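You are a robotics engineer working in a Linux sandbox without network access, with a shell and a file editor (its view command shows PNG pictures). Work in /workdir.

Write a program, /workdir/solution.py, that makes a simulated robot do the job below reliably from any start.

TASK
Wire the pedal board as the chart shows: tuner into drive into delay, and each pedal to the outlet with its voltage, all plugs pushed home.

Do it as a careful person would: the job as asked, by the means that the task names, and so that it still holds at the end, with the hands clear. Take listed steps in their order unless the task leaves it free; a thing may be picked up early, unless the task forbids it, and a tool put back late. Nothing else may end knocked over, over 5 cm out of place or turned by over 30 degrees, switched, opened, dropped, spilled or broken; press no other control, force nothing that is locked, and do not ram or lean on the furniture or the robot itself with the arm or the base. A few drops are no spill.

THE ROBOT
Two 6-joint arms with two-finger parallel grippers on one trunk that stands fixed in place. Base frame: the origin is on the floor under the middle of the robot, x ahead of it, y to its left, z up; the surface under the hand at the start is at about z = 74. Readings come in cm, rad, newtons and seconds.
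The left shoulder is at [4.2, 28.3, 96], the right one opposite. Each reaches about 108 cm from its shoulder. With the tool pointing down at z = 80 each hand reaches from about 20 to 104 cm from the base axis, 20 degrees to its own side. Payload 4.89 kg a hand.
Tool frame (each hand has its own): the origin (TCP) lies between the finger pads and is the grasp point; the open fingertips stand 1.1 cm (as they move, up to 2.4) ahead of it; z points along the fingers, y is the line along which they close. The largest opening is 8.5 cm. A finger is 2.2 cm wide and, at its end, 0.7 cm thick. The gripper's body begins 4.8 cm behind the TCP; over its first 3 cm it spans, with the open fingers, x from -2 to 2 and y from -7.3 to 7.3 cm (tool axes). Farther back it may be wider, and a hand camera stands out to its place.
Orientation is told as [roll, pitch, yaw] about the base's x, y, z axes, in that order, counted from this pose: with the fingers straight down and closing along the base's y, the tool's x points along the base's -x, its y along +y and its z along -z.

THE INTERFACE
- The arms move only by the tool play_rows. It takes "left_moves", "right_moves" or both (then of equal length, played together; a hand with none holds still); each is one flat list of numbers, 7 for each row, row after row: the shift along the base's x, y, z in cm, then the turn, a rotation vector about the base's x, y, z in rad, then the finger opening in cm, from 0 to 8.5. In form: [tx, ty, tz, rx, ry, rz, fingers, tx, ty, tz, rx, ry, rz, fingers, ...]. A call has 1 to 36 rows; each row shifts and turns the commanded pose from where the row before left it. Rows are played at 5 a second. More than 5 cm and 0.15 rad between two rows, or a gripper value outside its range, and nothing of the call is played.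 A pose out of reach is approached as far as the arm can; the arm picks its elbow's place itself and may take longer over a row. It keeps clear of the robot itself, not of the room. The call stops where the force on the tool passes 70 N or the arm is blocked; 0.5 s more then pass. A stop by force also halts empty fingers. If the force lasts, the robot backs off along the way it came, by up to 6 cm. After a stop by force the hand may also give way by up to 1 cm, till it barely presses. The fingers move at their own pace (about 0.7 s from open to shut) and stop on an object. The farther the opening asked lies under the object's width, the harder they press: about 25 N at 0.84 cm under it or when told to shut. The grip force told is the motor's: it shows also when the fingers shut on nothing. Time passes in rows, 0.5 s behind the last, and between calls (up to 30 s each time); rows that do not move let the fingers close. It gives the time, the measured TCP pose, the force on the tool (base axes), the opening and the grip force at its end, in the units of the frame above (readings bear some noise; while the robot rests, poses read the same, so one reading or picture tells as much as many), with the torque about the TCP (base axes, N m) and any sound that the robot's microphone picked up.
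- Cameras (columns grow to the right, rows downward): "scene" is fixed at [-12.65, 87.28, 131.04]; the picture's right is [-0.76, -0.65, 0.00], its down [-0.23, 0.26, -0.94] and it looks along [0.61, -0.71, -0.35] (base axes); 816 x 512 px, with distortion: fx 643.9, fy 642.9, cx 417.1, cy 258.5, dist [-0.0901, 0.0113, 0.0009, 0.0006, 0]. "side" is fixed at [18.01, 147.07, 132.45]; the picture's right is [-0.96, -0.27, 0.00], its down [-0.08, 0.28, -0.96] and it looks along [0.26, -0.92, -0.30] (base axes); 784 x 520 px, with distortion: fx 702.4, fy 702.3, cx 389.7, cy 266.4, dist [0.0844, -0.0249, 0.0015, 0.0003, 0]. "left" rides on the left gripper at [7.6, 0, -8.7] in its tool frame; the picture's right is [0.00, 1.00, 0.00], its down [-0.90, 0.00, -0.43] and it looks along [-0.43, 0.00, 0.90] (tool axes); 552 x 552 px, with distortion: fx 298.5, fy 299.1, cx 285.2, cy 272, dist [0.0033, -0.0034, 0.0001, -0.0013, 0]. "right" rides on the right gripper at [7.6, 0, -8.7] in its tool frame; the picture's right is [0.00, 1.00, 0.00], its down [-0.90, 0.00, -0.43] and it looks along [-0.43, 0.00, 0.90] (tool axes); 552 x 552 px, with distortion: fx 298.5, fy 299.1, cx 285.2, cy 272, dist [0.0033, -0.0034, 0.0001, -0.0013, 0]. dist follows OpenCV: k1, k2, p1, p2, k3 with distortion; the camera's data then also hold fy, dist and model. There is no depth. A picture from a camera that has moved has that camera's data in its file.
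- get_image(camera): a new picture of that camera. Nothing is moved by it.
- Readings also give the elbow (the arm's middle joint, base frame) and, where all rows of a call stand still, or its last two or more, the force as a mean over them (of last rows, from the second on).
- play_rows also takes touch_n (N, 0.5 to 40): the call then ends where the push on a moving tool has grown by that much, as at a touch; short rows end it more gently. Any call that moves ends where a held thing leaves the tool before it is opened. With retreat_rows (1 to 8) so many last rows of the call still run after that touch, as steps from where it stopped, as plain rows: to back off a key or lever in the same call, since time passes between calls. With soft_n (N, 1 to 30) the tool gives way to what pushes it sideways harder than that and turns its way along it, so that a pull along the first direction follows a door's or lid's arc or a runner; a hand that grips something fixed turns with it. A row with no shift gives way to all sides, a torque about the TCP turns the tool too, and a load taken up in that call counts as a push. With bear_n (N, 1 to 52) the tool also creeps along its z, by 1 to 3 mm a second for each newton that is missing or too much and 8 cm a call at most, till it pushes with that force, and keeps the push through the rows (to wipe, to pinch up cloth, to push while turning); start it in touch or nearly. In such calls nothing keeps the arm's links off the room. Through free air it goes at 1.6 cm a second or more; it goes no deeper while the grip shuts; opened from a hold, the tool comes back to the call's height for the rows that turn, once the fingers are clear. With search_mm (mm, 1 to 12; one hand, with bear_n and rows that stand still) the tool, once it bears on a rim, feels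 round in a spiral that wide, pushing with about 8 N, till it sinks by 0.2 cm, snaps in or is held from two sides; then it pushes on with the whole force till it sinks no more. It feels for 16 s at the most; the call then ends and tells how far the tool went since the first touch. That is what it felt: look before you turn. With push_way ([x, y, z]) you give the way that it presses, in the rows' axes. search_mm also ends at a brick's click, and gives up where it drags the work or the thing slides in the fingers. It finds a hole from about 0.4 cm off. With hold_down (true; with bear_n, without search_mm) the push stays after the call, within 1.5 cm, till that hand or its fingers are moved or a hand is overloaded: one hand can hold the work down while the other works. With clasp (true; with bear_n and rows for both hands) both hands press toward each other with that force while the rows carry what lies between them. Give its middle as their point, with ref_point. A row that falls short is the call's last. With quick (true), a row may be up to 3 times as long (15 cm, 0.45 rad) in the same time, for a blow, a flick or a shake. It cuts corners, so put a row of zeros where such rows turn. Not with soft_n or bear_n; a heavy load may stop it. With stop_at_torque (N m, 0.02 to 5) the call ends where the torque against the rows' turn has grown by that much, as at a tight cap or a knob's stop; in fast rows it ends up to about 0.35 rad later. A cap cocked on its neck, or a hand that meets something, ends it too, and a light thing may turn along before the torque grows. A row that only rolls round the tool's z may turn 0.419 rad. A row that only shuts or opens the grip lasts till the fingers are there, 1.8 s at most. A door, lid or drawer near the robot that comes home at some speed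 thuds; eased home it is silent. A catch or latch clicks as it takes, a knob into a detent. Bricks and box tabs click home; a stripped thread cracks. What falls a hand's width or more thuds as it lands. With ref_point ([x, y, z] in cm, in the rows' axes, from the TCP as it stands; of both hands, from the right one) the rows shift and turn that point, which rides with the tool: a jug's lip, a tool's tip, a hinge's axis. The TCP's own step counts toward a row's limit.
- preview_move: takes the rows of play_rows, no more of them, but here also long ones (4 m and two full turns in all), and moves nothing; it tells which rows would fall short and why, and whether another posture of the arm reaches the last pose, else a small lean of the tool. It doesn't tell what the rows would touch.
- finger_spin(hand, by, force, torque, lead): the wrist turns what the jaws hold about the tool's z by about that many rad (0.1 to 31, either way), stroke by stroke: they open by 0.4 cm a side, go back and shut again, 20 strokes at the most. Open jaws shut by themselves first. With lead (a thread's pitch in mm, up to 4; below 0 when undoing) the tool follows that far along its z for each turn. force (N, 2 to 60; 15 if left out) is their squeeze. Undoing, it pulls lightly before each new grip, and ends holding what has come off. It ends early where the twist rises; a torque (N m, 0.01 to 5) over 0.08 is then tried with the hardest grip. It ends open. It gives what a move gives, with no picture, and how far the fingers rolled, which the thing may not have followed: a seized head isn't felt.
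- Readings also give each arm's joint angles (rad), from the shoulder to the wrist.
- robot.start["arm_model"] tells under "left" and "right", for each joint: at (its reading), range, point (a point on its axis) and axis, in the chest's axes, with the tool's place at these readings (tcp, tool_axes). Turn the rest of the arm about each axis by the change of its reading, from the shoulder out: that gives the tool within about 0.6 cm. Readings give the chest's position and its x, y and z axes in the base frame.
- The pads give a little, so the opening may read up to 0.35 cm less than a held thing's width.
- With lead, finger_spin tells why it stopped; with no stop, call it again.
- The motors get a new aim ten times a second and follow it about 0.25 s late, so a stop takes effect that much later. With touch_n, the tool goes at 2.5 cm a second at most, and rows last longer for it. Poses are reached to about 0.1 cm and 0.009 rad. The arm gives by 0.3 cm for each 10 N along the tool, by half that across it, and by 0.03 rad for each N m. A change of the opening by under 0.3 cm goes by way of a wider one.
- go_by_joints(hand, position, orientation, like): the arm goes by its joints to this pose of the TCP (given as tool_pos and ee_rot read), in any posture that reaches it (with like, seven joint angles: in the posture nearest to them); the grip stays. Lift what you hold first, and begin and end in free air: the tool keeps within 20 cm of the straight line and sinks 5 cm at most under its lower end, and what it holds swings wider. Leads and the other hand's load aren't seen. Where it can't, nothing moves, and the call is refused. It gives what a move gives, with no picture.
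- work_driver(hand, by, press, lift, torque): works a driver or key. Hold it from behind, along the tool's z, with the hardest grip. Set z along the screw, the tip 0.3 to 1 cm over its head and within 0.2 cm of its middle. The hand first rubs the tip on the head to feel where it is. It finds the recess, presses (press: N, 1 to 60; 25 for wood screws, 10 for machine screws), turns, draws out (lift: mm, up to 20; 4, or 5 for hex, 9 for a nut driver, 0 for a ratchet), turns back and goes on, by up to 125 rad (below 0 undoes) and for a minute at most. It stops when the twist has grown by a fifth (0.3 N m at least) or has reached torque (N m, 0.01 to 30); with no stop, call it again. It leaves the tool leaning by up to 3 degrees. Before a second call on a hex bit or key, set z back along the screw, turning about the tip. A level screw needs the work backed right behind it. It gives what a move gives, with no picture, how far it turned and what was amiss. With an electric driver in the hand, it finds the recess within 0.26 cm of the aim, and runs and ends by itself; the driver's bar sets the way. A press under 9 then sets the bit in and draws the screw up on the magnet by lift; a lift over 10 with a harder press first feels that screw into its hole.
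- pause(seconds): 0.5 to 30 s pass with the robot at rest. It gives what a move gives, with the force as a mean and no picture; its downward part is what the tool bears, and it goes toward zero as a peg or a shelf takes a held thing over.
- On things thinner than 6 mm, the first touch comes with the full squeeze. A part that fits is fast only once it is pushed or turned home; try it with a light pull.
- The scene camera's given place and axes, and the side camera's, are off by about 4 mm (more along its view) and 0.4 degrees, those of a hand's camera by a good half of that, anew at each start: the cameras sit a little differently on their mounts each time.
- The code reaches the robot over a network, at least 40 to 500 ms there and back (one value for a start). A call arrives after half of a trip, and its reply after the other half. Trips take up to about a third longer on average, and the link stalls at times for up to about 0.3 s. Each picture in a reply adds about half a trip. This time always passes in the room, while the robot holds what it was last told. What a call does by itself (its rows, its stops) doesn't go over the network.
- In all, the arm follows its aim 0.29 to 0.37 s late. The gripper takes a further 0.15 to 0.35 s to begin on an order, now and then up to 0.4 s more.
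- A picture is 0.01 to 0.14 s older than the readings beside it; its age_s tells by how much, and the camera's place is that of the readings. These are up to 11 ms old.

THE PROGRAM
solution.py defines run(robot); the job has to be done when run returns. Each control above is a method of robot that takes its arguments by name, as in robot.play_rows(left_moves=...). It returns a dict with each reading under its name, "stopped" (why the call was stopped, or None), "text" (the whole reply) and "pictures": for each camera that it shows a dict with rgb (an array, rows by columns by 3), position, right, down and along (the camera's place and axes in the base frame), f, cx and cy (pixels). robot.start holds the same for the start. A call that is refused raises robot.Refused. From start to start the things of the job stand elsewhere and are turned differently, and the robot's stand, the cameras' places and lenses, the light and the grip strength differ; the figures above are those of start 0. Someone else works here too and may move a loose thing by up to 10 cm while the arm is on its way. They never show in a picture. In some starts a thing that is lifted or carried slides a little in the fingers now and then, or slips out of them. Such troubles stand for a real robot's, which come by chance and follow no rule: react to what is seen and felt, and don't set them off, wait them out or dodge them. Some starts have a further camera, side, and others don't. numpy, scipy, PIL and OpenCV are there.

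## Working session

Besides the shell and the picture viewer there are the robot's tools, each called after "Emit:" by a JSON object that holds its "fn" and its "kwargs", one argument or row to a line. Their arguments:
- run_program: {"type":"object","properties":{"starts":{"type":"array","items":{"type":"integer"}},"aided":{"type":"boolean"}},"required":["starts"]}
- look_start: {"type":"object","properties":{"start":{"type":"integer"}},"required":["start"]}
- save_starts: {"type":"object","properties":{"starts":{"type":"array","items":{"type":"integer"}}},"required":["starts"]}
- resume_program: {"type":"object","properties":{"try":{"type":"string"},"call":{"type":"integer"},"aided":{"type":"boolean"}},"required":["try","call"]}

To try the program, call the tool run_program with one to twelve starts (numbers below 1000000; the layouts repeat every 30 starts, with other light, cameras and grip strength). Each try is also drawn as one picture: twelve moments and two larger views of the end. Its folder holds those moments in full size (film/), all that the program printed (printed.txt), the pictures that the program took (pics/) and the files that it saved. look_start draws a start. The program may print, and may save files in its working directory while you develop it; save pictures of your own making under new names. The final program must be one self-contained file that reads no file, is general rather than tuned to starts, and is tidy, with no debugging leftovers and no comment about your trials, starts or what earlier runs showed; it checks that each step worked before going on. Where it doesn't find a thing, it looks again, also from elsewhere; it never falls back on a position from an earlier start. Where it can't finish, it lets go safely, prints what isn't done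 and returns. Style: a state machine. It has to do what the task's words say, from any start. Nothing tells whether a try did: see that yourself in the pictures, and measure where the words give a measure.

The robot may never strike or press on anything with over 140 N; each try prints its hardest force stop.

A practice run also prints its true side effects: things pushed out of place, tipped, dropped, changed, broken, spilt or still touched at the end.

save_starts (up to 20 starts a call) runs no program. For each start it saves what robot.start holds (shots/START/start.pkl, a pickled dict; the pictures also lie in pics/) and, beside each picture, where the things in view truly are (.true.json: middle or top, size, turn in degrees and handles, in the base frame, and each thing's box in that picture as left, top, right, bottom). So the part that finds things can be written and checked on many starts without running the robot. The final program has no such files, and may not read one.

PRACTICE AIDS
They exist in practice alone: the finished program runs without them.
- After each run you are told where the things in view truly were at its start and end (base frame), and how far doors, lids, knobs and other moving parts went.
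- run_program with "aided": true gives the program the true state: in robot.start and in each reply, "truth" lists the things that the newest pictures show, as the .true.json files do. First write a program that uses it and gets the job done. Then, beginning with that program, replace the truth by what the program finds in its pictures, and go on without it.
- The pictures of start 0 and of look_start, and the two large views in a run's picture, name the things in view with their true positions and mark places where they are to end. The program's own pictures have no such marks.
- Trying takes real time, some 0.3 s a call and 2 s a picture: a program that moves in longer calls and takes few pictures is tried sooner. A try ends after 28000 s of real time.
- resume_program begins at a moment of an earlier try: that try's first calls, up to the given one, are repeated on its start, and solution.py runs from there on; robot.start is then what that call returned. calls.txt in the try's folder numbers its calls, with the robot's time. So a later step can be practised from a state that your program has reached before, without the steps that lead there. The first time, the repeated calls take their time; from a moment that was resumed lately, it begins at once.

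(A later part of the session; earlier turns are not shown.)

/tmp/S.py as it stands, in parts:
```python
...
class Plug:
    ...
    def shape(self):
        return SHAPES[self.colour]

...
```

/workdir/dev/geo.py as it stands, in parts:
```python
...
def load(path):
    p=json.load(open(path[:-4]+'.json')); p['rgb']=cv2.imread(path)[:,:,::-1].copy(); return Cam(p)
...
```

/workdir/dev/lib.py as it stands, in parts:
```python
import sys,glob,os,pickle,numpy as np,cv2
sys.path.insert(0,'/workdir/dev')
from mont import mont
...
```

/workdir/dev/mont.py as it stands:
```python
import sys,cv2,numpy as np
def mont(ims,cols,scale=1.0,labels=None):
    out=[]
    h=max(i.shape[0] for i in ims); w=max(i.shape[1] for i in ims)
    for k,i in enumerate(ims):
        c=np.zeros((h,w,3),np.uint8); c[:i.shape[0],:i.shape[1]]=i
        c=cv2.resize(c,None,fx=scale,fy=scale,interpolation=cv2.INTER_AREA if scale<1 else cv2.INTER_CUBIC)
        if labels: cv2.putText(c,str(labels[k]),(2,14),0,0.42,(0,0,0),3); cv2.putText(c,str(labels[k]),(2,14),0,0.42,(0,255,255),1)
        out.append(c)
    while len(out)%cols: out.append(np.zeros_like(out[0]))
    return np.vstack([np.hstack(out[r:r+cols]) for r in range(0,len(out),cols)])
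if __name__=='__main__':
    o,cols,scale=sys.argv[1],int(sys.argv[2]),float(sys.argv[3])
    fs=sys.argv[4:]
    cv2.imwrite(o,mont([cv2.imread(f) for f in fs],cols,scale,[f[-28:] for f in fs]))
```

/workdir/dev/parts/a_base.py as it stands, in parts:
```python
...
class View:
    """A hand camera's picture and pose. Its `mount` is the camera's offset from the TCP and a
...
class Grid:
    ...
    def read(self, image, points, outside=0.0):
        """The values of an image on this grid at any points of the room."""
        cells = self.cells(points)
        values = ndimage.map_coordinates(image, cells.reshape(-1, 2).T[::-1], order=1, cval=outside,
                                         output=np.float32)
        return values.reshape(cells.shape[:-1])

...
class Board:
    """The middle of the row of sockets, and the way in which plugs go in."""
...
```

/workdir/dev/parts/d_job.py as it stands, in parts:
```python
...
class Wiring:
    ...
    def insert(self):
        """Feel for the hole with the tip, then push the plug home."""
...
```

View /workdir/runs/005_start0/film.png

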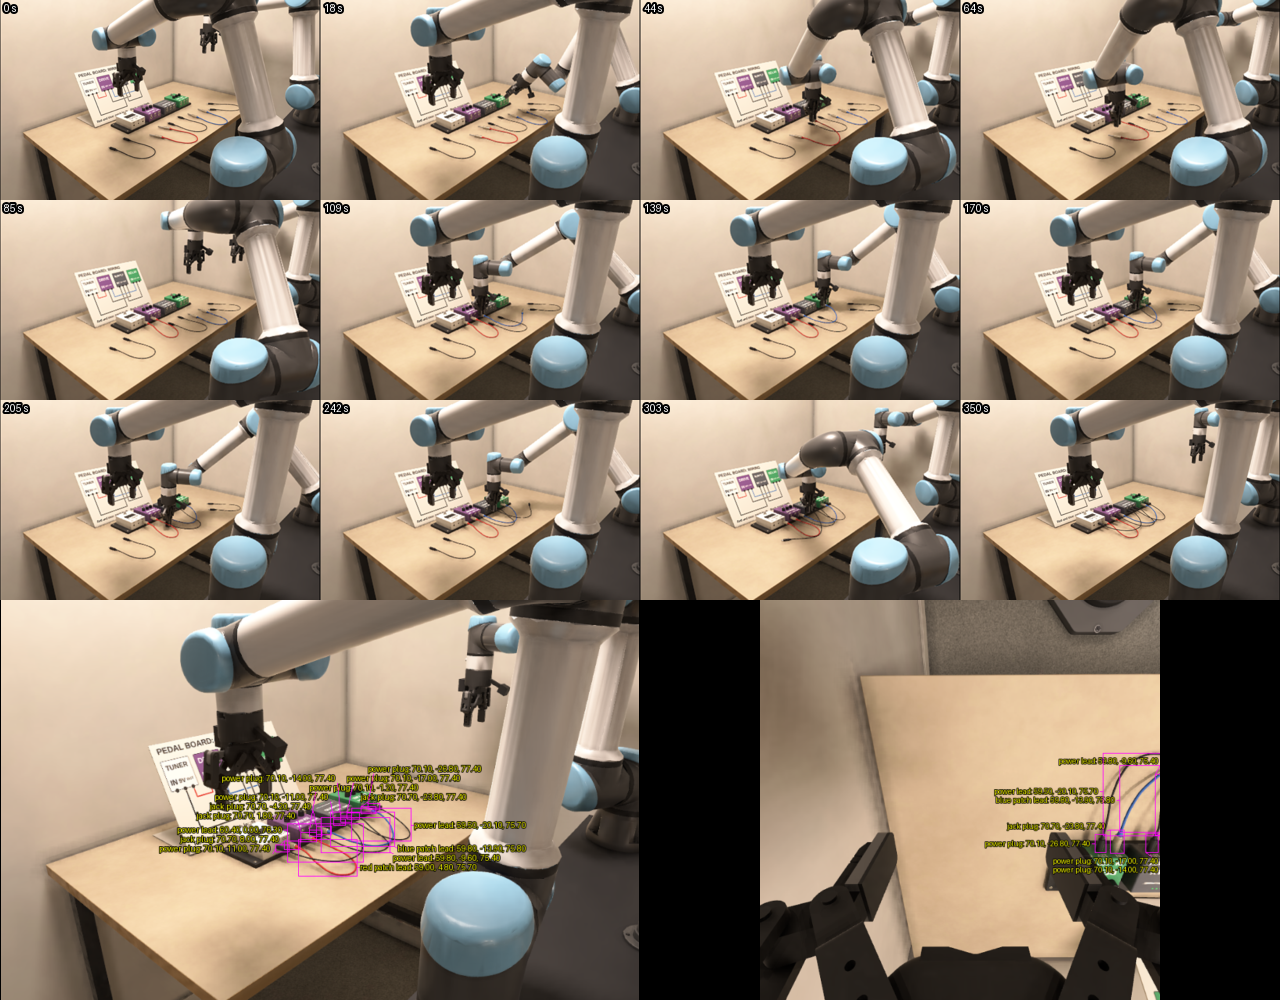

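```bash
cd /workdir; ls -la runs/005_start12 runs/005_start12/pics | head -40; grep -v '^   ' runs/005_start12/trace.txt; grep -n 'force\|block' runs/005_start12/trace.txt
```

```text
runs/005_start12:
total 35196
drwxr-xr-x  4 agent agent     4096 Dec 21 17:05 .
drwxr-xr-x 12 agent agent     4096 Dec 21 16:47 ..
-rw-r--r--  1 agent agent      379 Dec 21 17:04 cal.pkl
-rw-r--r--  1 agent agent     8336 Jan  1  1970 calls.txt
drwxr-xr-x  2 agent agent     4096 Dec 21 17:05 film
-rw-r--r--  1 agent agent  1414640 Jan  1  1970 film.png
-rw-r--r--  1 agent agent 34472311 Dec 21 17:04 log.pkl
drwxr-xr-x  2 agent agent    12288 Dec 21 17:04 pics
-rw-r--r--  1 agent agent      107 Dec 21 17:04 printed.txt
-rw-r--r--  1 agent agent    64563 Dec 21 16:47 solution.py
-rw-r--r--  1 agent agent    28950 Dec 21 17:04 trace.txt

runs/005_start12/pics:
total 33816
drwxr-xr-x 2 agent agent  12288 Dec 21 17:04 .
drwxr-xr-x 4 agent agent   4096 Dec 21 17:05 ..
-rw-r--r-- 1 agent agent    272 Jan  1  1970 000_left.json
-rw-r--r-- 1 agent agent 372466 Jan  1  1970 000_left.png
-rw-r--r-- 1 agent agent    275 Jan  1  1970 000_right.json
-rw-r--r-- 1 agent agent 348089 Jan  1  1970 000_right.png
-rw-r--r-- 1 agent agent    274 Jan  1  1970 000_scene.json
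-rw-r--r-- 1 agent agent 515763 Jan  1  1970 000_scene.png
-rw-r--r-- 1 agent agent    274 Jan  1  1970 000_side.json
-rw-r--r-- 1 agent agent 526213 Jan  1  1970 000_side.png
-rw-r--r-- 1 agent agent    274 Jan  1  1970 002_left.json
-rw-r--r-- 1 agent agent 386872 Jan  1  1970 002_left.png
-rw-r--r-- 1 agent agent    271 Jan  1  1970 003_right.json
-rw-r--r-- 1 agent agent 351841 Jan  1  1970 003_right.png
-rw-r--r-- 1 agent agent    272 Jan  1  1970 006_left.json
-rw-r--r-- 1 agent agent 370961 Jan  1  1970 006_left.png
-rw-r--r-- 1 agent agent    270 Jan  1  1970 008_left.json
-rw-r--r-- 1 agent agent 377294 Jan  1  1970 008_left.png
-rw-r--r-- 1 agent agent    271 Jan  1  1970 010_left.json
-rw-r--r-- 1 agent agent 391273 Jan  1  1970 010_left.png
-rw-r--r-- 1 agent agent    276 Jan  1  1970 013_left.json
-rw-r--r-- 1 agent agent 409078 Jan  1  1970 013_left.png
-rw-r--r-- 1 agent agent    272 Jan  1  1970 015_left.json
-rw-r--r-- 1 agent agent 367948 Jan  1  1970 015_left.png
find_board t=0 
find_sockets t=1.8 
measure_sockets t=5.5 
choose t=27.8 
inspect t=31.9 drive in red [63.5  7.9] yaw -0.47 sc 0.93 sure 1.0
grasp t=35.3 drive in red [63.5  7.9] yaw -0.47 sc 1.02 sure 1.0
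carry t=44.4 drive in red [63.5  7.9] yaw -0.47 sc 1.02 sure 1.0
insert t=46.8 drive in red [63.5  7.9] yaw -0.47 sc 1.02 sure 1.0 seat [0. 0. 0.] drop 1.80
release t=54.6 drive in red [63.5  7.9] yaw -0.47 sc 1.02 sure 1.0
## drive in: home
choose t=59.0 
inspect t=61.1 tuner out red [68.7 17.5] yaw -0.01 sc 0.83 sure 1.2
tow t=64.3 tuner out red [68.7 17.4] yaw -0.03 sc 1.00 sure 1.2
choose t=77.9 
inspect t=79.7 tuner out red [65.9 22.8] yaw 0.45 sc 0.83 sure 1.2
tow t=83.1 tuner out red [65.9 22.6] yaw 0.44 sc 0.95 sure 1.2
choose t=95.6 
inspect t=97.4 tuner out red [64.3 23.4] yaw 0.56 sc 0.84 sure 1.2
tow t=100.9 tuner out red [64.3 23.3] yaw 0.53 sc 0.95 sure 1.2
choose t=113.9 
inspect t=119.7 tuner out red [63.8 22.9] yaw 0.57 sc 0.82 sure 1.2
grasp t=122.7 tuner out red [63.9 23.1] yaw 0.57 sc 0.77 sure 1.2
carry t=130.3 tuner out red [63.9 23.1] yaw 0.57 sc 0.77 sure 1.2
insert t=132.9 tuner out red [63.9 23.1] yaw 0.57 sc 0.77 sure 1.2 seat [-0.16 -0.05  0.01] drop 1.88
release t=140.8 tuner out red [63.9 23.1] yaw 0.57 sc 0.77 sure 1.2
## tuner out: home
choose t=144.4 
inspect t=146.7 drive out blue [ 69.9 -11.6] yaw -0.17 sc 0.83 sure 1.0
grasp t=150.1 drive out blue [ 69.7 -11.7] yaw -0.20 sc 1.02 sure 1.0
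carry t=157.2 drive out blue [ 69.7 -11.7] yaw -0.20 sc 1.02 sure 1.0
insert t=160.2 drive out blue [ 69.7 -11.7] yaw -0.20 sc 1.02 sure 1.0 seat [0. 0. 0.] drop 1.98
release t=168.0 drive out blue [ 69.7 -11.7] yaw -0.20 sc 1.02 sure 1.0
## drive out: home
choose t=171.6 
inspect t=173.6 delay in blue [ 66.9 -21.9] yaw -0.86 sc 0.88 sure 1.3
grasp t=178.4 delay in blue [ 66.8 -21.8] yaw -0.86 sc 0.93 sure 1.3
carry t=186.4 delay in blue [ 66.8 -21.8] yaw -0.86 sc 0.93 sure 1.3
insert t=189.3 delay in blue [ 66.8 -21.8] yaw -0.86 sc 0.93 sure 1.3 seat [0. 0. 0.] drop 1.77
release t=197.2 delay in blue [ 66.8 -21.8] yaw -0.86 sc 0.93 sure 1.3
## delay in: home
choose t=201.4 
inspect t=203.3 drive 18V black [71.8 -7.1] yaw -0.29 sc 1.00 sure 1.0
grasp t=208.6 drive 18V black [71.9 -7.1] yaw -0.27 sc 1.05 sure 1.0
carry t=216.6 drive 18V black [71.9 -7.1] yaw -0.27 sc 1.05 sure 1.0
insert t=219.4 drive 18V black [71.9 -7.1] yaw -0.27 sc 1.05 sure 1.0 seat [0. 0. 0.] drop 1.97
release t=225.8 drive 18V black [71.9 -7.1] yaw -0.27 sc 1.05 sure 1.0
## drive 18V: home
choose t=230.4 
inspect t=233.3 supply 18V black [ 69.4 -16.3] yaw -0.09 sc 0.96 sure 2.0
tow t=238.6 supply 18V black [ 69.4 -16.4] yaw -0.12 sc 0.97 sure 2.0
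choose t=250.8 
inspect t=252.6 supply 18V black [ 67.5 -16.6] yaw -0.51 sc 0.92 sure 1.9
tow t=258.1 supply 18V black [ 67.5 -16.6] yaw -0.50 sc 0.99 sure 1.9
choose t=270.8 
inspect t=272.6 supply 18V black [ 66.7 -15.3] yaw -0.54 sc 1.01 sure 1.5
tow t=278.0 supply 18V black [ 66.7 -15.3] yaw -0.53 sc 1.05 sure 1.5
choose t=294.7 
inspect t=296.5 supply 18V black [ 65.7 -13.8] yaw -0.59 sc 1.02 sure 1.9
grasp t=301.8 supply 18V black [ 65.7 -13.8] yaw -0.59 sc 1.05 sure 1.9
carry t=309.8 supply 18V black [ 65.7 -13.8] yaw -0.59 sc 1.05 sure 1.9
insert t=312.4 supply 18V black [ 65.7 -13.8] yaw -0.59 sc 1.05 sure 1.9 seat [0. 0. 0.] drop 1.90
release t=318.9 supply 18V black [ 65.7 -13.8] yaw -0.59 sc 1.05 sure 1.9
## supply 18V: home
choose t=322.8 
inspect t=328.5 supply 12V black [ 60.2 -20.9] yaw -0.38 sc 0.91 sure 1.0
grasp t=331.8 supply 12V black [ 60.3 -20.8] yaw -0.39 sc 1.05 sure 1.0
carry t=339.6 supply 12V black [ 60.3 -20.8] yaw -0.39 sc 1.05 sure 1.0
insert t=342.5 supply 12V black [ 60.3 -20.8] yaw -0.39 sc 1.05 sure 1.0 seat [0. 0. 0.] drop 1.91
release t=349.0 supply 12V black [ 60.3 -20.8] yaw -0.39 sc 1.05 sure 1.0
## supply 12V: home
choose t=353.0 
inspect t=355.0 delay 12V black [ 56.3 -30.4] yaw -1.24 sc 1.04 sure 3.6
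grasp t=359.0 delay 12V black [ 56.3 -30.4] yaw -1.24 sc 1.05 sure 3.6
carry t=366.6 delay 12V black [ 56.3 -30.4] yaw -1.24 sc 1.05 sure 3.6
insert t=370.5 delay 12V black [ 56.3 -30.4] yaw -1.24 sc 1.05 sure 3.6 seat [0. 0. 0.] drop 2.00
release t=377.0 delay 12V black [ 56.3 -30.4] yaw -1.24 sc 1.05 sure 3.6
## delay 12V: home
choose t=381.0 
inspect t=383.4 supply 9V black [74.6 22.4] yaw 1.75 sc 0.84 sure 1.0
tow t=388.9 supply 9V black [74.7 22.4] yaw 1.59 sc 0.97 sure 1.0
choose t=399.5 
inspect t=402.9 supply 9V black [74.2 21.9] yaw 1.83 sc 0.67 sure 1.0
tow t=408.9 supply 9V black [74.7 22.7] yaw 1.57 sc 0.96 sure 1.0
choose t=419.4 
inspect t=426.3 supply 9V black [74.8 22.7] yaw 1.66 sc 0.88 sure 1.0
tow t=432.1 supply 9V black [74.9 22.9] yaw 1.53 sc 0.98 sure 1.0
choose t=438.4 
inspect t=441.6 supply 9V black [74.8 22.7] yaw 1.66 sc 0.90 sure 1.0
tow t=447.1 supply 9V black [74.8 22.9] yaw 1.54 sc 0.97 sure 1.0
choose t=454.4 
inspect t=457.6 supply 9V black [74.7 22.7] yaw 1.66 sc 0.87 sure 1.0
tow t=463.1 supply 9V black [74.9 22.9] yaw 1.54 sc 0.96 sure 1.0
choose t=470.3 
inspect t=473.5 supply 9V black [74.8 22.6] yaw 1.66 sc 0.90 sure 1.0
tow t=479.0 supply 9V black [74.8 22.9] yaw 1.54 sc 0.97 sure 1.0
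choose t=489.5 
inspect t=492.7 supply 9V black [74.8 22.9] yaw 1.62 sc 0.90 sure 1.0
tow t=498.6 supply 9V black [74.9 23.1] yaw 1.51 sc 0.97 sure 1.0
choose t=509.5 
inspect t=512.7 supply 9V black [74.9 23. ] yaw 1.59 sc 0.92 sure 1.0
tow t=518.1 supply 9V black [75.  23.2] yaw 1.50 sc 0.97 sure 1.0
choose t=528.6 
inspect t=531.8 supply 9V black [74.9 23.2] yaw 1.59 sc 0.89 sure 1.0
tow t=537.2 supply 9V black [75.  23.4] yaw 1.50 sc 0.98 sure 1.0
choose t=547.0 
inspect t=550.3 supply 9V black [74.9 23.2] yaw 1.57 sc 0.90 sure 1.0
tow t=555.6 supply 9V black [75.1 23.5] yaw 1.46 sc 0.99 sure 1.0
choose t=565.5 
inspect t=568.7 supply 9V black [74.9 23.3] yaw 1.57 sc 0.91 sure 1.0
tow t=574.0 supply 9V black [75.  23.5] yaw 1.48 sc 0.97 sure 1.0
choose t=584.9 
inspect t=588.0 supply 9V black [74.9 23.3] yaw 1.56 sc 0.90 sure 1.0
tow t=593.3 supply 9V black [75.1 23.5] yaw 1.46 sc 0.98 sure 1.0
choose t=603.7 
inspect t=606.9 supply 9V black [74.9 23.2] yaw 1.56 sc 0.90 sure 1.0
tow t=612.0 supply 9V black [75.  23.5] yaw 1.48 sc 0.97 sure 1.0
choose t=622.5 
inspect t=625.7 supply 9V black [75.  23.4] yaw 1.53 sc 0.92 sure 1.0
tow t=631.2 supply 9V black [75.1 23.5] yaw 1.46 sc 0.99 sure 1.0
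choose t=641.6 
inspect t=644.9 supply 9V black [74.9 23.4] yaw 1.54 sc 0.90 sure 1.0
tow t=650.1 supply 9V black [75.1 23.6] yaw 1.45 sc 0.98 sure 1.0
choose t=659.8 
inspect t=663.0 supply 9V black [75.  23.4] yaw 1.51 sc 0.93 sure 1.0
tow t=668.6 supply 9V black [75.1 23.6] yaw 1.46 sc 1.00 sure 1.0
choose t=679.6 
inspect t=682.8 supply 9V black [75.  23.4] yaw 1.53 sc 0.92 sure 1.0
tow t=688.0 supply 9V black [75.1 23.6] yaw 1.46 sc 0.99 sure 1.0
choose t=699.0 
inspect t=702.1 supply 9V black [74.9 23.5] yaw 1.53 sc 0.92 sure 1.0
tow t=707.5 supply 9V black [75.1 23.6] yaw 1.45 sc 0.99 sure 1.0
choose t=717.7 
check t=717.7 
finish t=727.6 
## Not done: no plug is home in tuner 9V, supply 9V.
331:   245 l [74.73, 17.78, 81.4] 1.52 F[-2.3, -0.6, 2.9] w1.18  stopped in row 2 (left hand): the force on the tool passed its limit at 70 N (the readings are from after the stop); the commanded pose is now the measured one
342:   253 l [74.78, 17.43, 81.43] 1.54 F[-1.0, -0.3, 1.8] w1.16  stopped in row 2 (left hand): the force on the tool passed its limit at 70 N (the readings are from after the stop); the commanded pose is now the measured one
353:   261 l [74.84, 17.28, 81.44] 1.54 F[-1.6, -0.6, 2.3] w1.21  stopped in row 2 (left hand): the force on the tool passed its limit at 70 N (the readings are from after the stop); the commanded pose is now the measured one
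```

```bash
cd /workdir && sed -n 296,375p runs/005_start12/trace.txt | cut -c1-150; ls runs/005_start12/pics | grep png | tr '\n' ' '
```

```text
## delay 12V: home
choose t=381.0 
   220 r [61.88, 5.03, 102.14] -0.00 F[-0.3, 0.3, -0.4] w8.53  
   221 pic right #50 
inspect t=383.4 supply 9V black [74.6 22.4] yaw 1.75 sc 0.84 sure 1.0
   222 l [74.32, 22.78, 86.92] 1.76 F[-0.2, -0.3, 0.7] w8.52 | r [56.45, -47.1, 101.85] 0.00 F[-0.4, 0.0, -0.2] w8.53  
   223 pic left #51 
tow t=388.9 supply 9V black [74.7 22.4] yaw 1.59 sc 0.97 sure 1.0
   224 l [74.6, 17.04, 83.0] 1.59 F[0.13, -0.14, -0.17] w1.21  
   225 l [74.6, 16.84, 78.49] 1.58 F[-12.9, 1.7, 10.3] w0.95  
   226 l [74.69, 16.85, 78.11] 1.58 F[-22.01, 1.4, 39.26] w0.79  
   227 l [74.43, 16.87, 78.08] 1.58 F[-4.99, -0.95, 1.52] w1.39  
   228 l [74.98, 17.1, 83.96] 1.58 F[-0.1, 0.6, 0.5] w1.48  
choose t=399.5 
   229 l [61.72, 5.18, 102.05] -0.00 F[0.7, -0.1, 0.2] w8.52  
   230 pic left #52 
inspect t=402.9 supply 9V black [74.2 21.9] yaw 1.83 sc 0.67 sure 1.0
   231 l [74.08, 22.36, 87.04] 1.82 F[-0.3, 1.3, -0.4] w8.52  
   232 pic left #53 
tow t=408.9 supply 9V black [74.7 22.7] yaw 1.57 sc 0.96 sure 1.0
   233 l [74.66, 17.28, 82.94] 1.53 F[0.33, -0.33, -0.52] w1.16  
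   234 l [74.57, 17.23, 78.44] 1.53 F[-6.7, 0.6, 5.6] w0.99  
   235 l [74.66, 17.18, 78.1] 1.53 F[-17.86, 0.74, 37.35] w0.84  
   236 l [74.35, 17.21, 78.07] 1.54 F[-4.04, 0.14, 0.49] w1.45  
   237 l [74.84, 17.38, 83.8] 1.53 F[0.7, -0.3, -0.3] w1.5  
choose t=419.4 
   238 l [61.38, 4.94, 102.14] 0.00 F[-0.4, 0.0, -0.7] w8.51  
   239 pic left #54 
   240 l [61.11, 22.63, 101.67] 0.00 F[0.4, 0.8, -0.1] w8.51  
   241 pic left #55 
inspect t=426.3 supply 9V black [74.8 22.7] yaw 1.66 sc 0.88 sure 1.0
   242 l [74.96, 23.33, 87.11] 1.66 F[0.2, -0.2, -1.0] w8.51  
   243 pic left #56 
tow t=432.1 supply 9V black [74.9 22.9] yaw 1.53 sc 0.98 sure 1.0
   244 l [74.9, 17.94, 83.13] 1.52 F[0.1, -0.41, -0.05] w1.22  
   245 l [74.73, 17.78, 81.4] 1.52 F[-2.3, -0.6, 2.9] w1.18  stopped in row 2 (left hand): the force on the tool passed its limit at 70 N (the reading
   246 l [74.74, 17.78, 81.51] 1.52 F[0.5, -0.7, -0.3] w1.49  
   247 l [74.73, 17.71, 84.07] 1.52 F[0.3, -0.1, 0.2] w1.49  
choose t=438.4 
   248 l [61.51, 22.98, 101.93] 0.00 F[1.1, -0.2, 0.0] w8.48  
   249 pic left #57 
inspect t=441.6 supply 9V black [74.8 22.7] yaw 1.66 sc 0.90 sure 1.0
   250 l [74.84, 23.17, 86.92] 1.66 F[0.0, -0.1, 1.1] w8.48  
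   251 pic left #58 
tow t=447.1 supply 9V black [74.8 22.9] yaw 1.54 sc 0.97 sure 1.0
   252 l [74.8, 17.55, 82.74] 1.54 F[0.3, -0.24, -0.22] w1.2  
   253 l [74.78, 17.43, 81.43] 1.54 F[-1.0, -0.3, 1.8] w1.16  stopped in row 2 (left hand): the force on the tool passed its limit at 70 N (the readin
   254 l [74.78, 17.43, 81.44] 1.54 F[0.1, -0.2, 0.2] w1.47  
   255 l [74.86, 17.55, 83.84] 1.54 F[0.3, 0.6, 0.1] w1.47  
choose t=454.4 
   256 l [61.39, 22.97, 102.05] 0.00 F[0.5, 0.4, 0.0] w8.54  
   257 pic left #59 
inspect t=457.6 supply 9V black [74.7 22.7] yaw 1.66 sc 0.87 sure 1.0
   258 l [74.69, 23.17, 86.71] 1.66 F[-0.7, -0.3, -1.0] w8.54  
   259 pic left #60 
tow t=463.1 supply 9V black [74.9 22.9] yaw 1.54 sc 0.96 sure 1.0
   260 l [74.74, 17.33, 82.74] 1.54 F[0.06, -0.52, 0.0] w1.24  
   261 l [74.84, 17.28, 81.44] 1.54 F[-1.6, -0.6, 2.3] w1.21  stopped in row 2 (left hand): the force on the tool passed its limit at 70 N (the readin
   262 l [74.97, 17.35, 81.46] 1.54 F[0.7, -0.7, 0.0] w1.53  
   263 l [74.95, 17.35, 83.92] 1.54 F[-0.1, -0.6, 0.0] w1.53  
choose t=470.3 
   264 l [61.25, 22.96, 101.93] 0.01 F[0.2, 0.7, -0.4] w8.49  
   265 pic left #61 
inspect t=473.5 supply 9V black [74.8 22.6] yaw 1.66 sc 0.90 sure 1.0
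   266 l [74.49, 22.8, 87.01] 1.66 F[0.1, -0.5, 0.5] w8.49  
   267 pic left #62 
tow t=479.0 supply 9V black [74.8 22.9] yaw 1.54 sc 0.97 sure 1.0
   268 l [74.63, 17.42, 82.7] 1.54 F[0.17, -0.07, -0.19] w1.2  
   269 l [74.48, 17.52, 78.41] 1.54 F[-2.7, -0.3, 0.3] w1.09  
   270 l [74.61, 17.53, 78.1] 1.54 F[-14.96, 2.77, 35.08] w0.91  
   271 l [74.4, 17.56, 78.1] 1.54 F[-5.14, -0.82, 1.3] w1.35  
   272 l [74.77, 17.67, 84.09] 1.54 F[0.4, -0.5, -0.5] w1.49  
choose t=489.5 
   273 l [61.39, 22.98, 102.06] -0.00 F[0.0, -0.3, 0.6] w8.53  
   274 pic left #63 
inspect t=492.7 supply 9V black [74.8 22.9] yaw 1.62 sc 0.90 sure 1.0
   275 l [74.88, 23.25, 86.98] 1.61 F[-0.3, 0.1, -0.9] w8.53  
   276 pic left #64 
tow t=498.6 supply 9V black [74.9 23.1] yaw 1.51 sc 0.97 sure 1.0
   277 l [74.47, 17.75, 82.9] 1.51 F[0.02, -0.15, -0.21] w1.25  
000_left.png 000_right.png 000_scene.png 000_side.png 002_left.png 003_right.png 006_left.png 008_left.png 010_left.png 013_left.png 015_left.png 018_right.png 020_right.png 023_right.png 025_right.png 028_left.png 030_left.png 038_left.png 048_left.png 050_left.png 061_left.png 064_left.png 075_left.png 078_left.png 089_left.png 091_left.png 094_left.png 101_left.png 111_left.png 113_left.png 120_left.png 130_left.png 132_right.png 139_right.png 148_right.png 151_right.png 157_right.png 167_right.png 169_right.png 179_right.png 181_right.png 191_right.png 194_right.png 204_right.png 206_right.png 213_right.png 221_right.png 224_right.png 226_right.png 232_right.png 241_right.png 243_right.png 250_right.png 258_right.png 261_left.png 268_left.png 270_left.png 278_left.png 280_left.png 282_left.png 289_left.png 291_left.png 297_left.png 300_left.png 306_left.png 308_left.png 316_left.png 318_left.png 326_left.png 328_left.png 335_left.png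 338_left.png 345_left.png 347_left.png 355_left.png 357_left.png 364_left.png 366_left.png 374_left.png 376_left.png 383_left.png 385_left.png 393_left.png 395_left.png 402_left.png 405_left.png 412_left.png 414_left.png 421_left.png 424_left.png 431_right.png 433_right.png 435_left.png 
```

```bash
cd /workdir && cat >> dev/lib.py <<'E'
def runviews(run):
    """calibrated views of a dev-build run: list of dict(n (call no.), k (picture no.), hand, view, state), board"""
    L=pickle.load(open(f'/workdir/runs/{run}/log.pkl','rb')); mid,yaw,m=pickle.load(open(f'/workdir/runs/{run}/cal.pkl','rb'))
    out=[];last=None
    for i,e in enumerate(L):
        if 'camera' not in e: last=e; continue
        h=e['camera']; p=dict(e['pictures'][h]); p['rgb']=cv2.imdecode(p['png'],1)
        out.append(dict(n=i+1,k=len(out)+1,hand=h,view=View(p,np.array(last[h+'_tool_pos']),m[h]),state=e['state'],reading=last))
    return out,Board(mid,yaw)
def sheet(imgs,cols,path,scale=1.0):
    imgs=[cv2.resize(np.ascontiguousarray(i),None,fx=scale,fy=scale,interpolation=cv2.INTER_AREA) for i in imgs]
    h=max(i.shape[0] for i in imgs); w=max(i.shape[1] for i in imgs); rows=-(-len(imgs)//cols)
    S=np.zeros((rows*h,cols*w,3),np.uint8)
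    for k,i in enumerate(imgs): S[k//cols*h:k//cols*h+i.shape[0],k%cols*w:k%cols*w+i.shape[1]]=i
    cv2.imwrite(path,S[...,::-1])
E
cat > dev/pics.py <<'E'
# usage: pics.py run cols scale k1 k2 ...   (picture numbers as in trace.txt)
import sys; sys.path.insert(0,'/workdir/dev')
from lib import *
V,b=runviews(sys.argv[1]); ims=[]
for k in sys.argv[4:]:
    v=V[int(k)-1]; i=v['view'].rgb.copy(); cv2.putText(i,f"#{k} {v['state']} {v['hand']}",(5,545),0,0.7,(0,255,0),2); ims.append(i)
sheet(ims,int(sys.argv[2]),'/workdir/dev/m1.png',float(sys.argv[3]))
E
sed -n 1,295p runs/005_start12/trace.txt | grep -A1 -B0 'pic' | grep -v '^--' | grep 'pic\|^[a-z]' | cut -c1-70 | paste -sd' ' | cut -c1-3000; OMP_NUM_THREADS=1 python3 dev/pics.py 005_start12 4 0.8 11 15 16 18 20 22 25 26 36 37 50 51
```

```text
   2 pic left #1     3 pic right #2  find_sockets t=1.8     5 pic left #3  measure_sockets t=5.5     7 pic left #4     9 pic left #5     11 pic left #6     13 pic left #7     15 pic right #8     17 pic right #9     19 pic right #10     21 pic right #11  choose t=27.8     23 pic left #12  inspect t=31.9 drive in red [63.5  7.9] yaw -0.47 sc 0.93 sure 1.0    25 pic left #13  grasp t=35.3 drive in red [63.5  7.9] yaw -0.47 sc 1.02 sure 1.0    31 pic left #14  insert t=46.8 drive in red [63.5  7.9] yaw -0.47 sc 1.02 sure 1.0 seat    39 pic left #15  inspect t=61.1 tuner out red [68.7 17.5] yaw -0.01 sc 0.83 sure 1.2    41 pic left #16  tow t=64.3 tuner out red [68.7 17.4] yaw -0.03 sc 1.00 sure 1.2    50 pic left #17  inspect t=79.7 tuner out red [65.9 22.8] yaw 0.45 sc 0.83 sure 1.2    52 pic left #18  tow t=83.1 tuner out red [65.9 22.6] yaw 0.44 sc 0.95 sure 1.2    61 pic left #19  inspect t=97.4 tuner out red [64.3 23.4] yaw 0.56 sc 0.84 sure 1.2    63 pic left #20  tow t=100.9 tuner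 out red [64.3 23.3] yaw 0.53 sc 0.95 sure 1.2    72 pic left #21     74 pic left #22  inspect t=119.7 tuner out red [63.8 22.9] yaw 0.57 sc 0.82 sure 1.2    76 pic left #23  grasp t=122.7 tuner out red [63.9 23.1] yaw 0.57 sc 0.77 sure 1.2    82 pic left #24  insert t=132.9 tuner out red [63.9 23.1] yaw 0.57 sc 0.77 sure 1.2 sea    90 pic left #25  inspect t=146.7 drive out blue [ 69.9 -11.6] yaw -0.17 sc 0.83 sure 1.    92 pic left #26  grasp t=150.1 drive out blue [ 69.7 -11.7] yaw -0.20 sc 1.02 sure 1.0    98 pic left #27  insert t=160.2 drive out blue [ 69.7 -11.7] yaw -0.20 sc 1.02 sure 1.0    106 pic left #28  inspect t=173.6 delay in blue [ 66.9 -21.9] yaw -0.86 sc 0.88 sure 1.3    108 pic right #29  grasp t=178.4 delay in blue [ 66.8 -21.8] yaw -0.86 sc 0.93 sure 1.3    114 pic right #30  insert t=189.3 delay in blue [ 66.8 -21.8] yaw -0.86 sc 0.93 sure 1.3     122 pic right #31  inspect t=203.3 drive 18V black [71.8 -7.1] yaw -0.29 sc 1.00 sure 1.0    124 pic right #32  grasp t=208.6 drive 18V black [71.9 -7.1] yaw -0.27 sc 1.05 sure 1.0    130 pic right #33  insert t=219.4 drive 18V black [71.9 -7.1] yaw -0.27 sc 1.05 sure 1.0     138 pic right #34  inspect t=233.3 supply 18V black [ 69.4 -16.3] yaw -0.09 sc 0.96 sure     140 pic right #35  tow t=238.6 supply 18V black [ 69.4 -16.4] yaw -0.12 sc 0.97 sure 2.0    149 pic right #36  inspect t=252.6 supply 18V black [ 67.5 -16.6] yaw -0.51 sc 0.92 sure     151 pic right #37  tow t=258.1 supply 18V black [ 67.5 -16.6] yaw -0.50 sc 0.99 sure 1.9    160 pic right #38  inspect t=272.6 supply 18V black [ 66.7 -15.3] yaw -0.54 sc 1.01 sure     162 pic right #39  tow t=278.0 supply 18V black [ 66.7 -15.3] yaw -0.53 sc 1.05 sure 1.5    171 pic right #40  inspect t=296.5 supply 18V black [ 65.7 -13.8] yaw -0.59 sc 1.02 sure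     173 pic right #41  grasp t=301.8 supply 18V black [ 65.7 -13.8] yaw -0.59 sc 1.05 sure 1.    179 pic right #42  insert t=312.4 supply 18V black [ 65.7 -13.8] yaw -0.59 sc 1.05 sure 1    187 pic 
```

View /workdir/dev/m1.png

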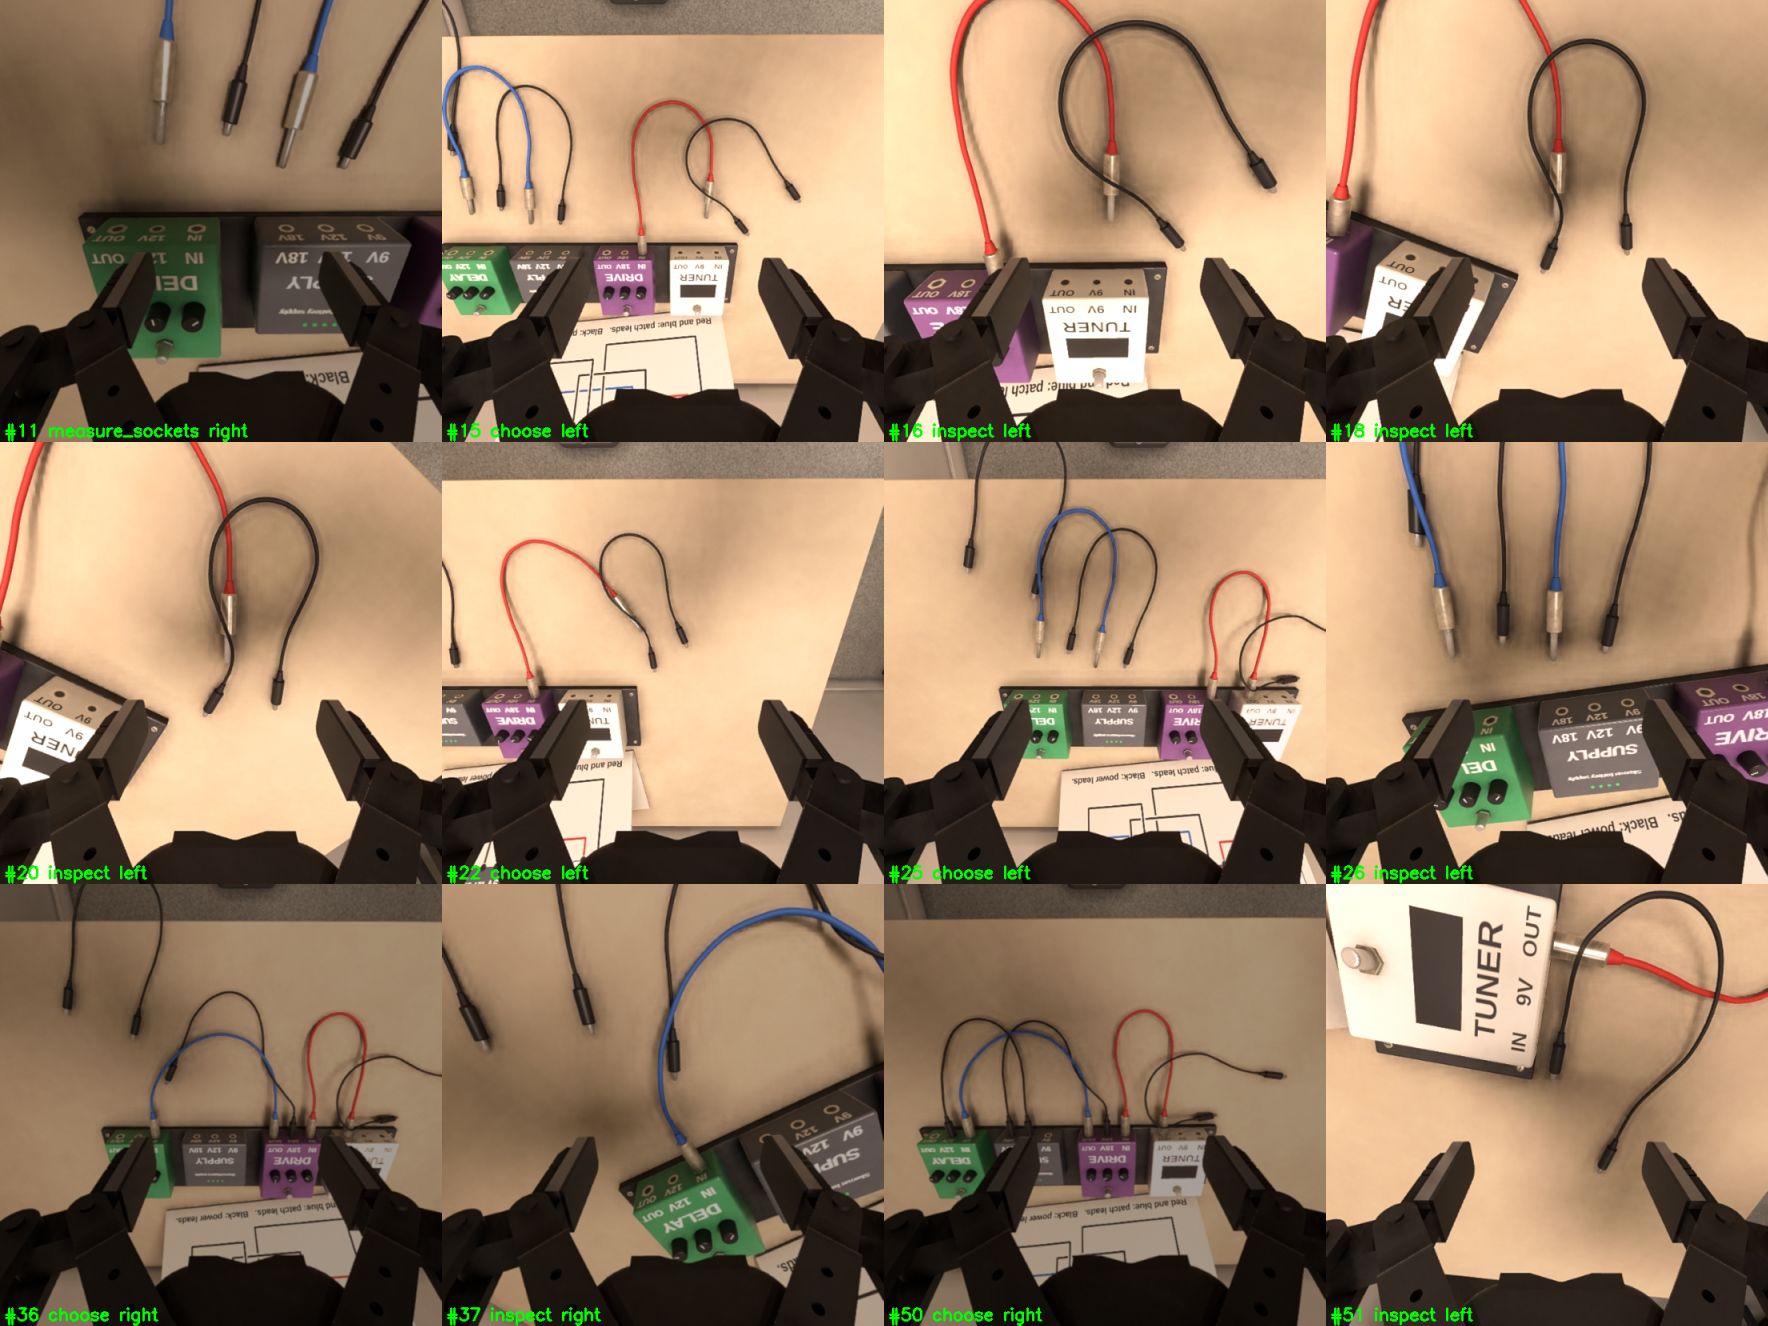

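```bash
cd /workdir && for r in 005_start12 005_start0 005_start1 005_start4; do echo $r; awk '/^tow/{c=8;n++} c&&c--&&n<7' runs/$r/trace.txt | grep -v 'w8\.' | cut -c1-88 | awk 'NR%8==1||NR%8==5||NR%8==6||NR%8==7'; grep -A12 '^tow' runs/$r/trace.txt | grep inspect | head -6 | cut -c1-90; done; OMP_NUM_THREADS=1 python3 - <<'E'
import sys; sys.path.insert(0,'/workdir/dev')
from lib import *
import re
ims=[]
for run in ('005_start12','005_start0','005_start1','005_start4'):
    V,b=runviews(run); L=open(f'/workdir/runs/{run}/trace.txt').read().split('\n'); ks=[]
    for i,l in enumerate(L):
        if l.startswith('tow'): ks.append(int(re.search(r'#(\d+)',L[i-1]).group(1)))
    if run=='005_start12': ks=[35,39]
    for k in ks:
        ims.append(V[k-1]['view'].rgb[:420]); ims.append(next(v for v in V[k:] if v['state']=='inspect')['view'].rgb[:420])
sheet(ims,4,'/workdir/dev/m1.png',0.75)
E
```

```text
005_start12
tow t=64.3 tuner out red [68.7 17.4] yaw -0.03 sc 1.00 sure 1.2
   45 l [62.61, 17.53, 76.4] -0.03 F[0.8, -0.9, -0.5] w0.32  
   46 l [59.53, 22.45, 76.59] -0.03 F[0.1, -0.3, -0.2] w0.32  
   47 l [59.54, 22.46, 76.59] -0.03 F[0.9, -0.6, -0.7] w1.53  
tow t=83.1 tuner out red [65.9 22.6] yaw 0.44 sc 0.95 sure 1.2
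   56 l [60.42, 19.98, 76.4] 0.44 F[-0.3, 0.2, 3.4] w0.31  
   57 l [58.44, 21.17, 76.57] 0.44 F[0.6, 0.0, -0.4] w0.31  
   58 l [58.44, 21.17, 76.57] 0.44 F[0.6, -1.8, 0.5] w1.52  
tow t=100.9 tuner out red [64.3 23.3] yaw 0.53 sc 0.95 sure 1.2
   67 l [55.07, 16.48, 76.43] 1.01 F[-0.3, -0.7, 0.6] w0.39  
   68 l [53.19, 18.54, 76.67] 1.01 F[-0.2, -0.8, -1.0] w0.39  
   69 l [53.26, 18.58, 76.65] 1.01 F[-0.2, -0.5, 0.8] w1.51  
tow t=238.6 supply 18V black [ 69.4 -16.4] yaw -0.12 sc 0.97 sure 2.0
   144 r [60.14, -14.77, 76.41] -0.40 F[-0.6, 1.5, 2.0] w0.28  
   145 r [59.3, -11.75, 76.42] -0.40 F[0.1, -1.6, 2.1] w0.28  
   146 r [59.21, -11.77, 76.41] -0.40 F[-0.03, -0.37, 1.03] w1.46  
tow t=258.1 supply 18V black [ 67.5 -16.6] yaw -0.50 sc 0.99 sure 1.9
   155 r [58.66, -12.3, 76.4] -0.41 F[0.4, 0.6, 1.3] w0.28  
   156 r [58.68, -9.24, 76.58] -0.41 F[-0.4, 0.7, -0.6] w0.28  
   157 r [58.67, -9.27, 76.46] -0.42 F[-0.1, -0.3, 0.9] w1.48  
tow t=278.0 supply 18V black [ 66.7 -15.3] yaw -0.53 sc 1.05 sure 1.5
   166 r [58.27, -10.61, 76.41] -0.45 F[0.22, -0.58, 4.84] w0.3  
   167 r [58.15, -7.49, 76.41] -0.45 F[0.7, -1.7, 2.6] w0.3  
   168 r [58.09, -7.43, 76.42] -0.45 F[-0.17, -1.68, 3.41] w1.52  
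inspect t=79.7 tuner out red [65.9 22.8] yaw 0.45 sc 0.83 sure 1.2
inspect t=97.4 tuner out red [64.3 23.4] yaw 0.56 sc 0.84 sure 1.2
inspect t=252.6 supply 18V black [ 67.5 -16.6] yaw -0.51 sc 0.92 sure 1.9
inspect t=272.6 supply 18V black [ 66.7 -15.3] yaw -0.54 sc 1.01 sure 1.5
inspect t=296.5 supply 18V black [ 65.7 -13.8] yaw -0.59 sc 1.02 sure 1.9
inspect t=402.9 supply 9V black [74.2 21.9] yaw 1.83 sc 0.67 sure 1.0
005_start0
tow t=178.6 drive 18V black [64.  -3.3] yaw 0.12 sc 1.03 sure 3.7
   109 r [58.7, -3.99, 76.44] 0.12 F[-0.2, 0.3, -1.2] w0.23  
   110 r [58.66, -1.99, 76.6] 0.12 F[-0.2, -0.5, -0.4] w0.23  
   111 r [58.67, -2.0, 76.6] 0.12 F[0.1, -0.3, 0.4] w1.55  
inspect t=193.7 drive 18V black [64.  -1.1] yaw 0.29 sc 1.02 sure 3.7
005_start1
tow t=187.9 supply 18V black [ 61.7 -11.1] yaw -0.39 sc 0.94 sure 1.5
   109 r [56.79, -9.05, 76.41] -0.39 F[-1.0, -1.7, 2.9] w0.24  
   110 r [54.7, -10.0, 76.56] -0.39 F[-0.6, 0.3, -0.4] w0.24  
   111 r [54.7, -10.0, 76.47] -0.39 F[-0.5, -0.6, 0.5] w1.52  
inspect t=203.1 supply 18V black [ 59.7 -12.2] yaw -0.44 sc 1.03 sure 1.5
005_start4
tow t=183.3 drive 18V black [79.2  7. ] yaw 0.06 sc 0.97 sure 3.7
   109 l [73.94, 6.61, 76.46] 0.10 F[-0.4, -0.7, 0.6] w0.25  
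   110 l [73.92, 7.49, 76.65] 0.10 F[-0.5, 0.5, 0.1] w0.25  
   111 l [73.92, 7.49, 76.65] 0.10 F[0.3, -0.9, -0.7] w1.5  
inspect t=197.9 drive 18V black [79.3  8. ] yaw 0.17 sc 1.01 sure 3.6
```

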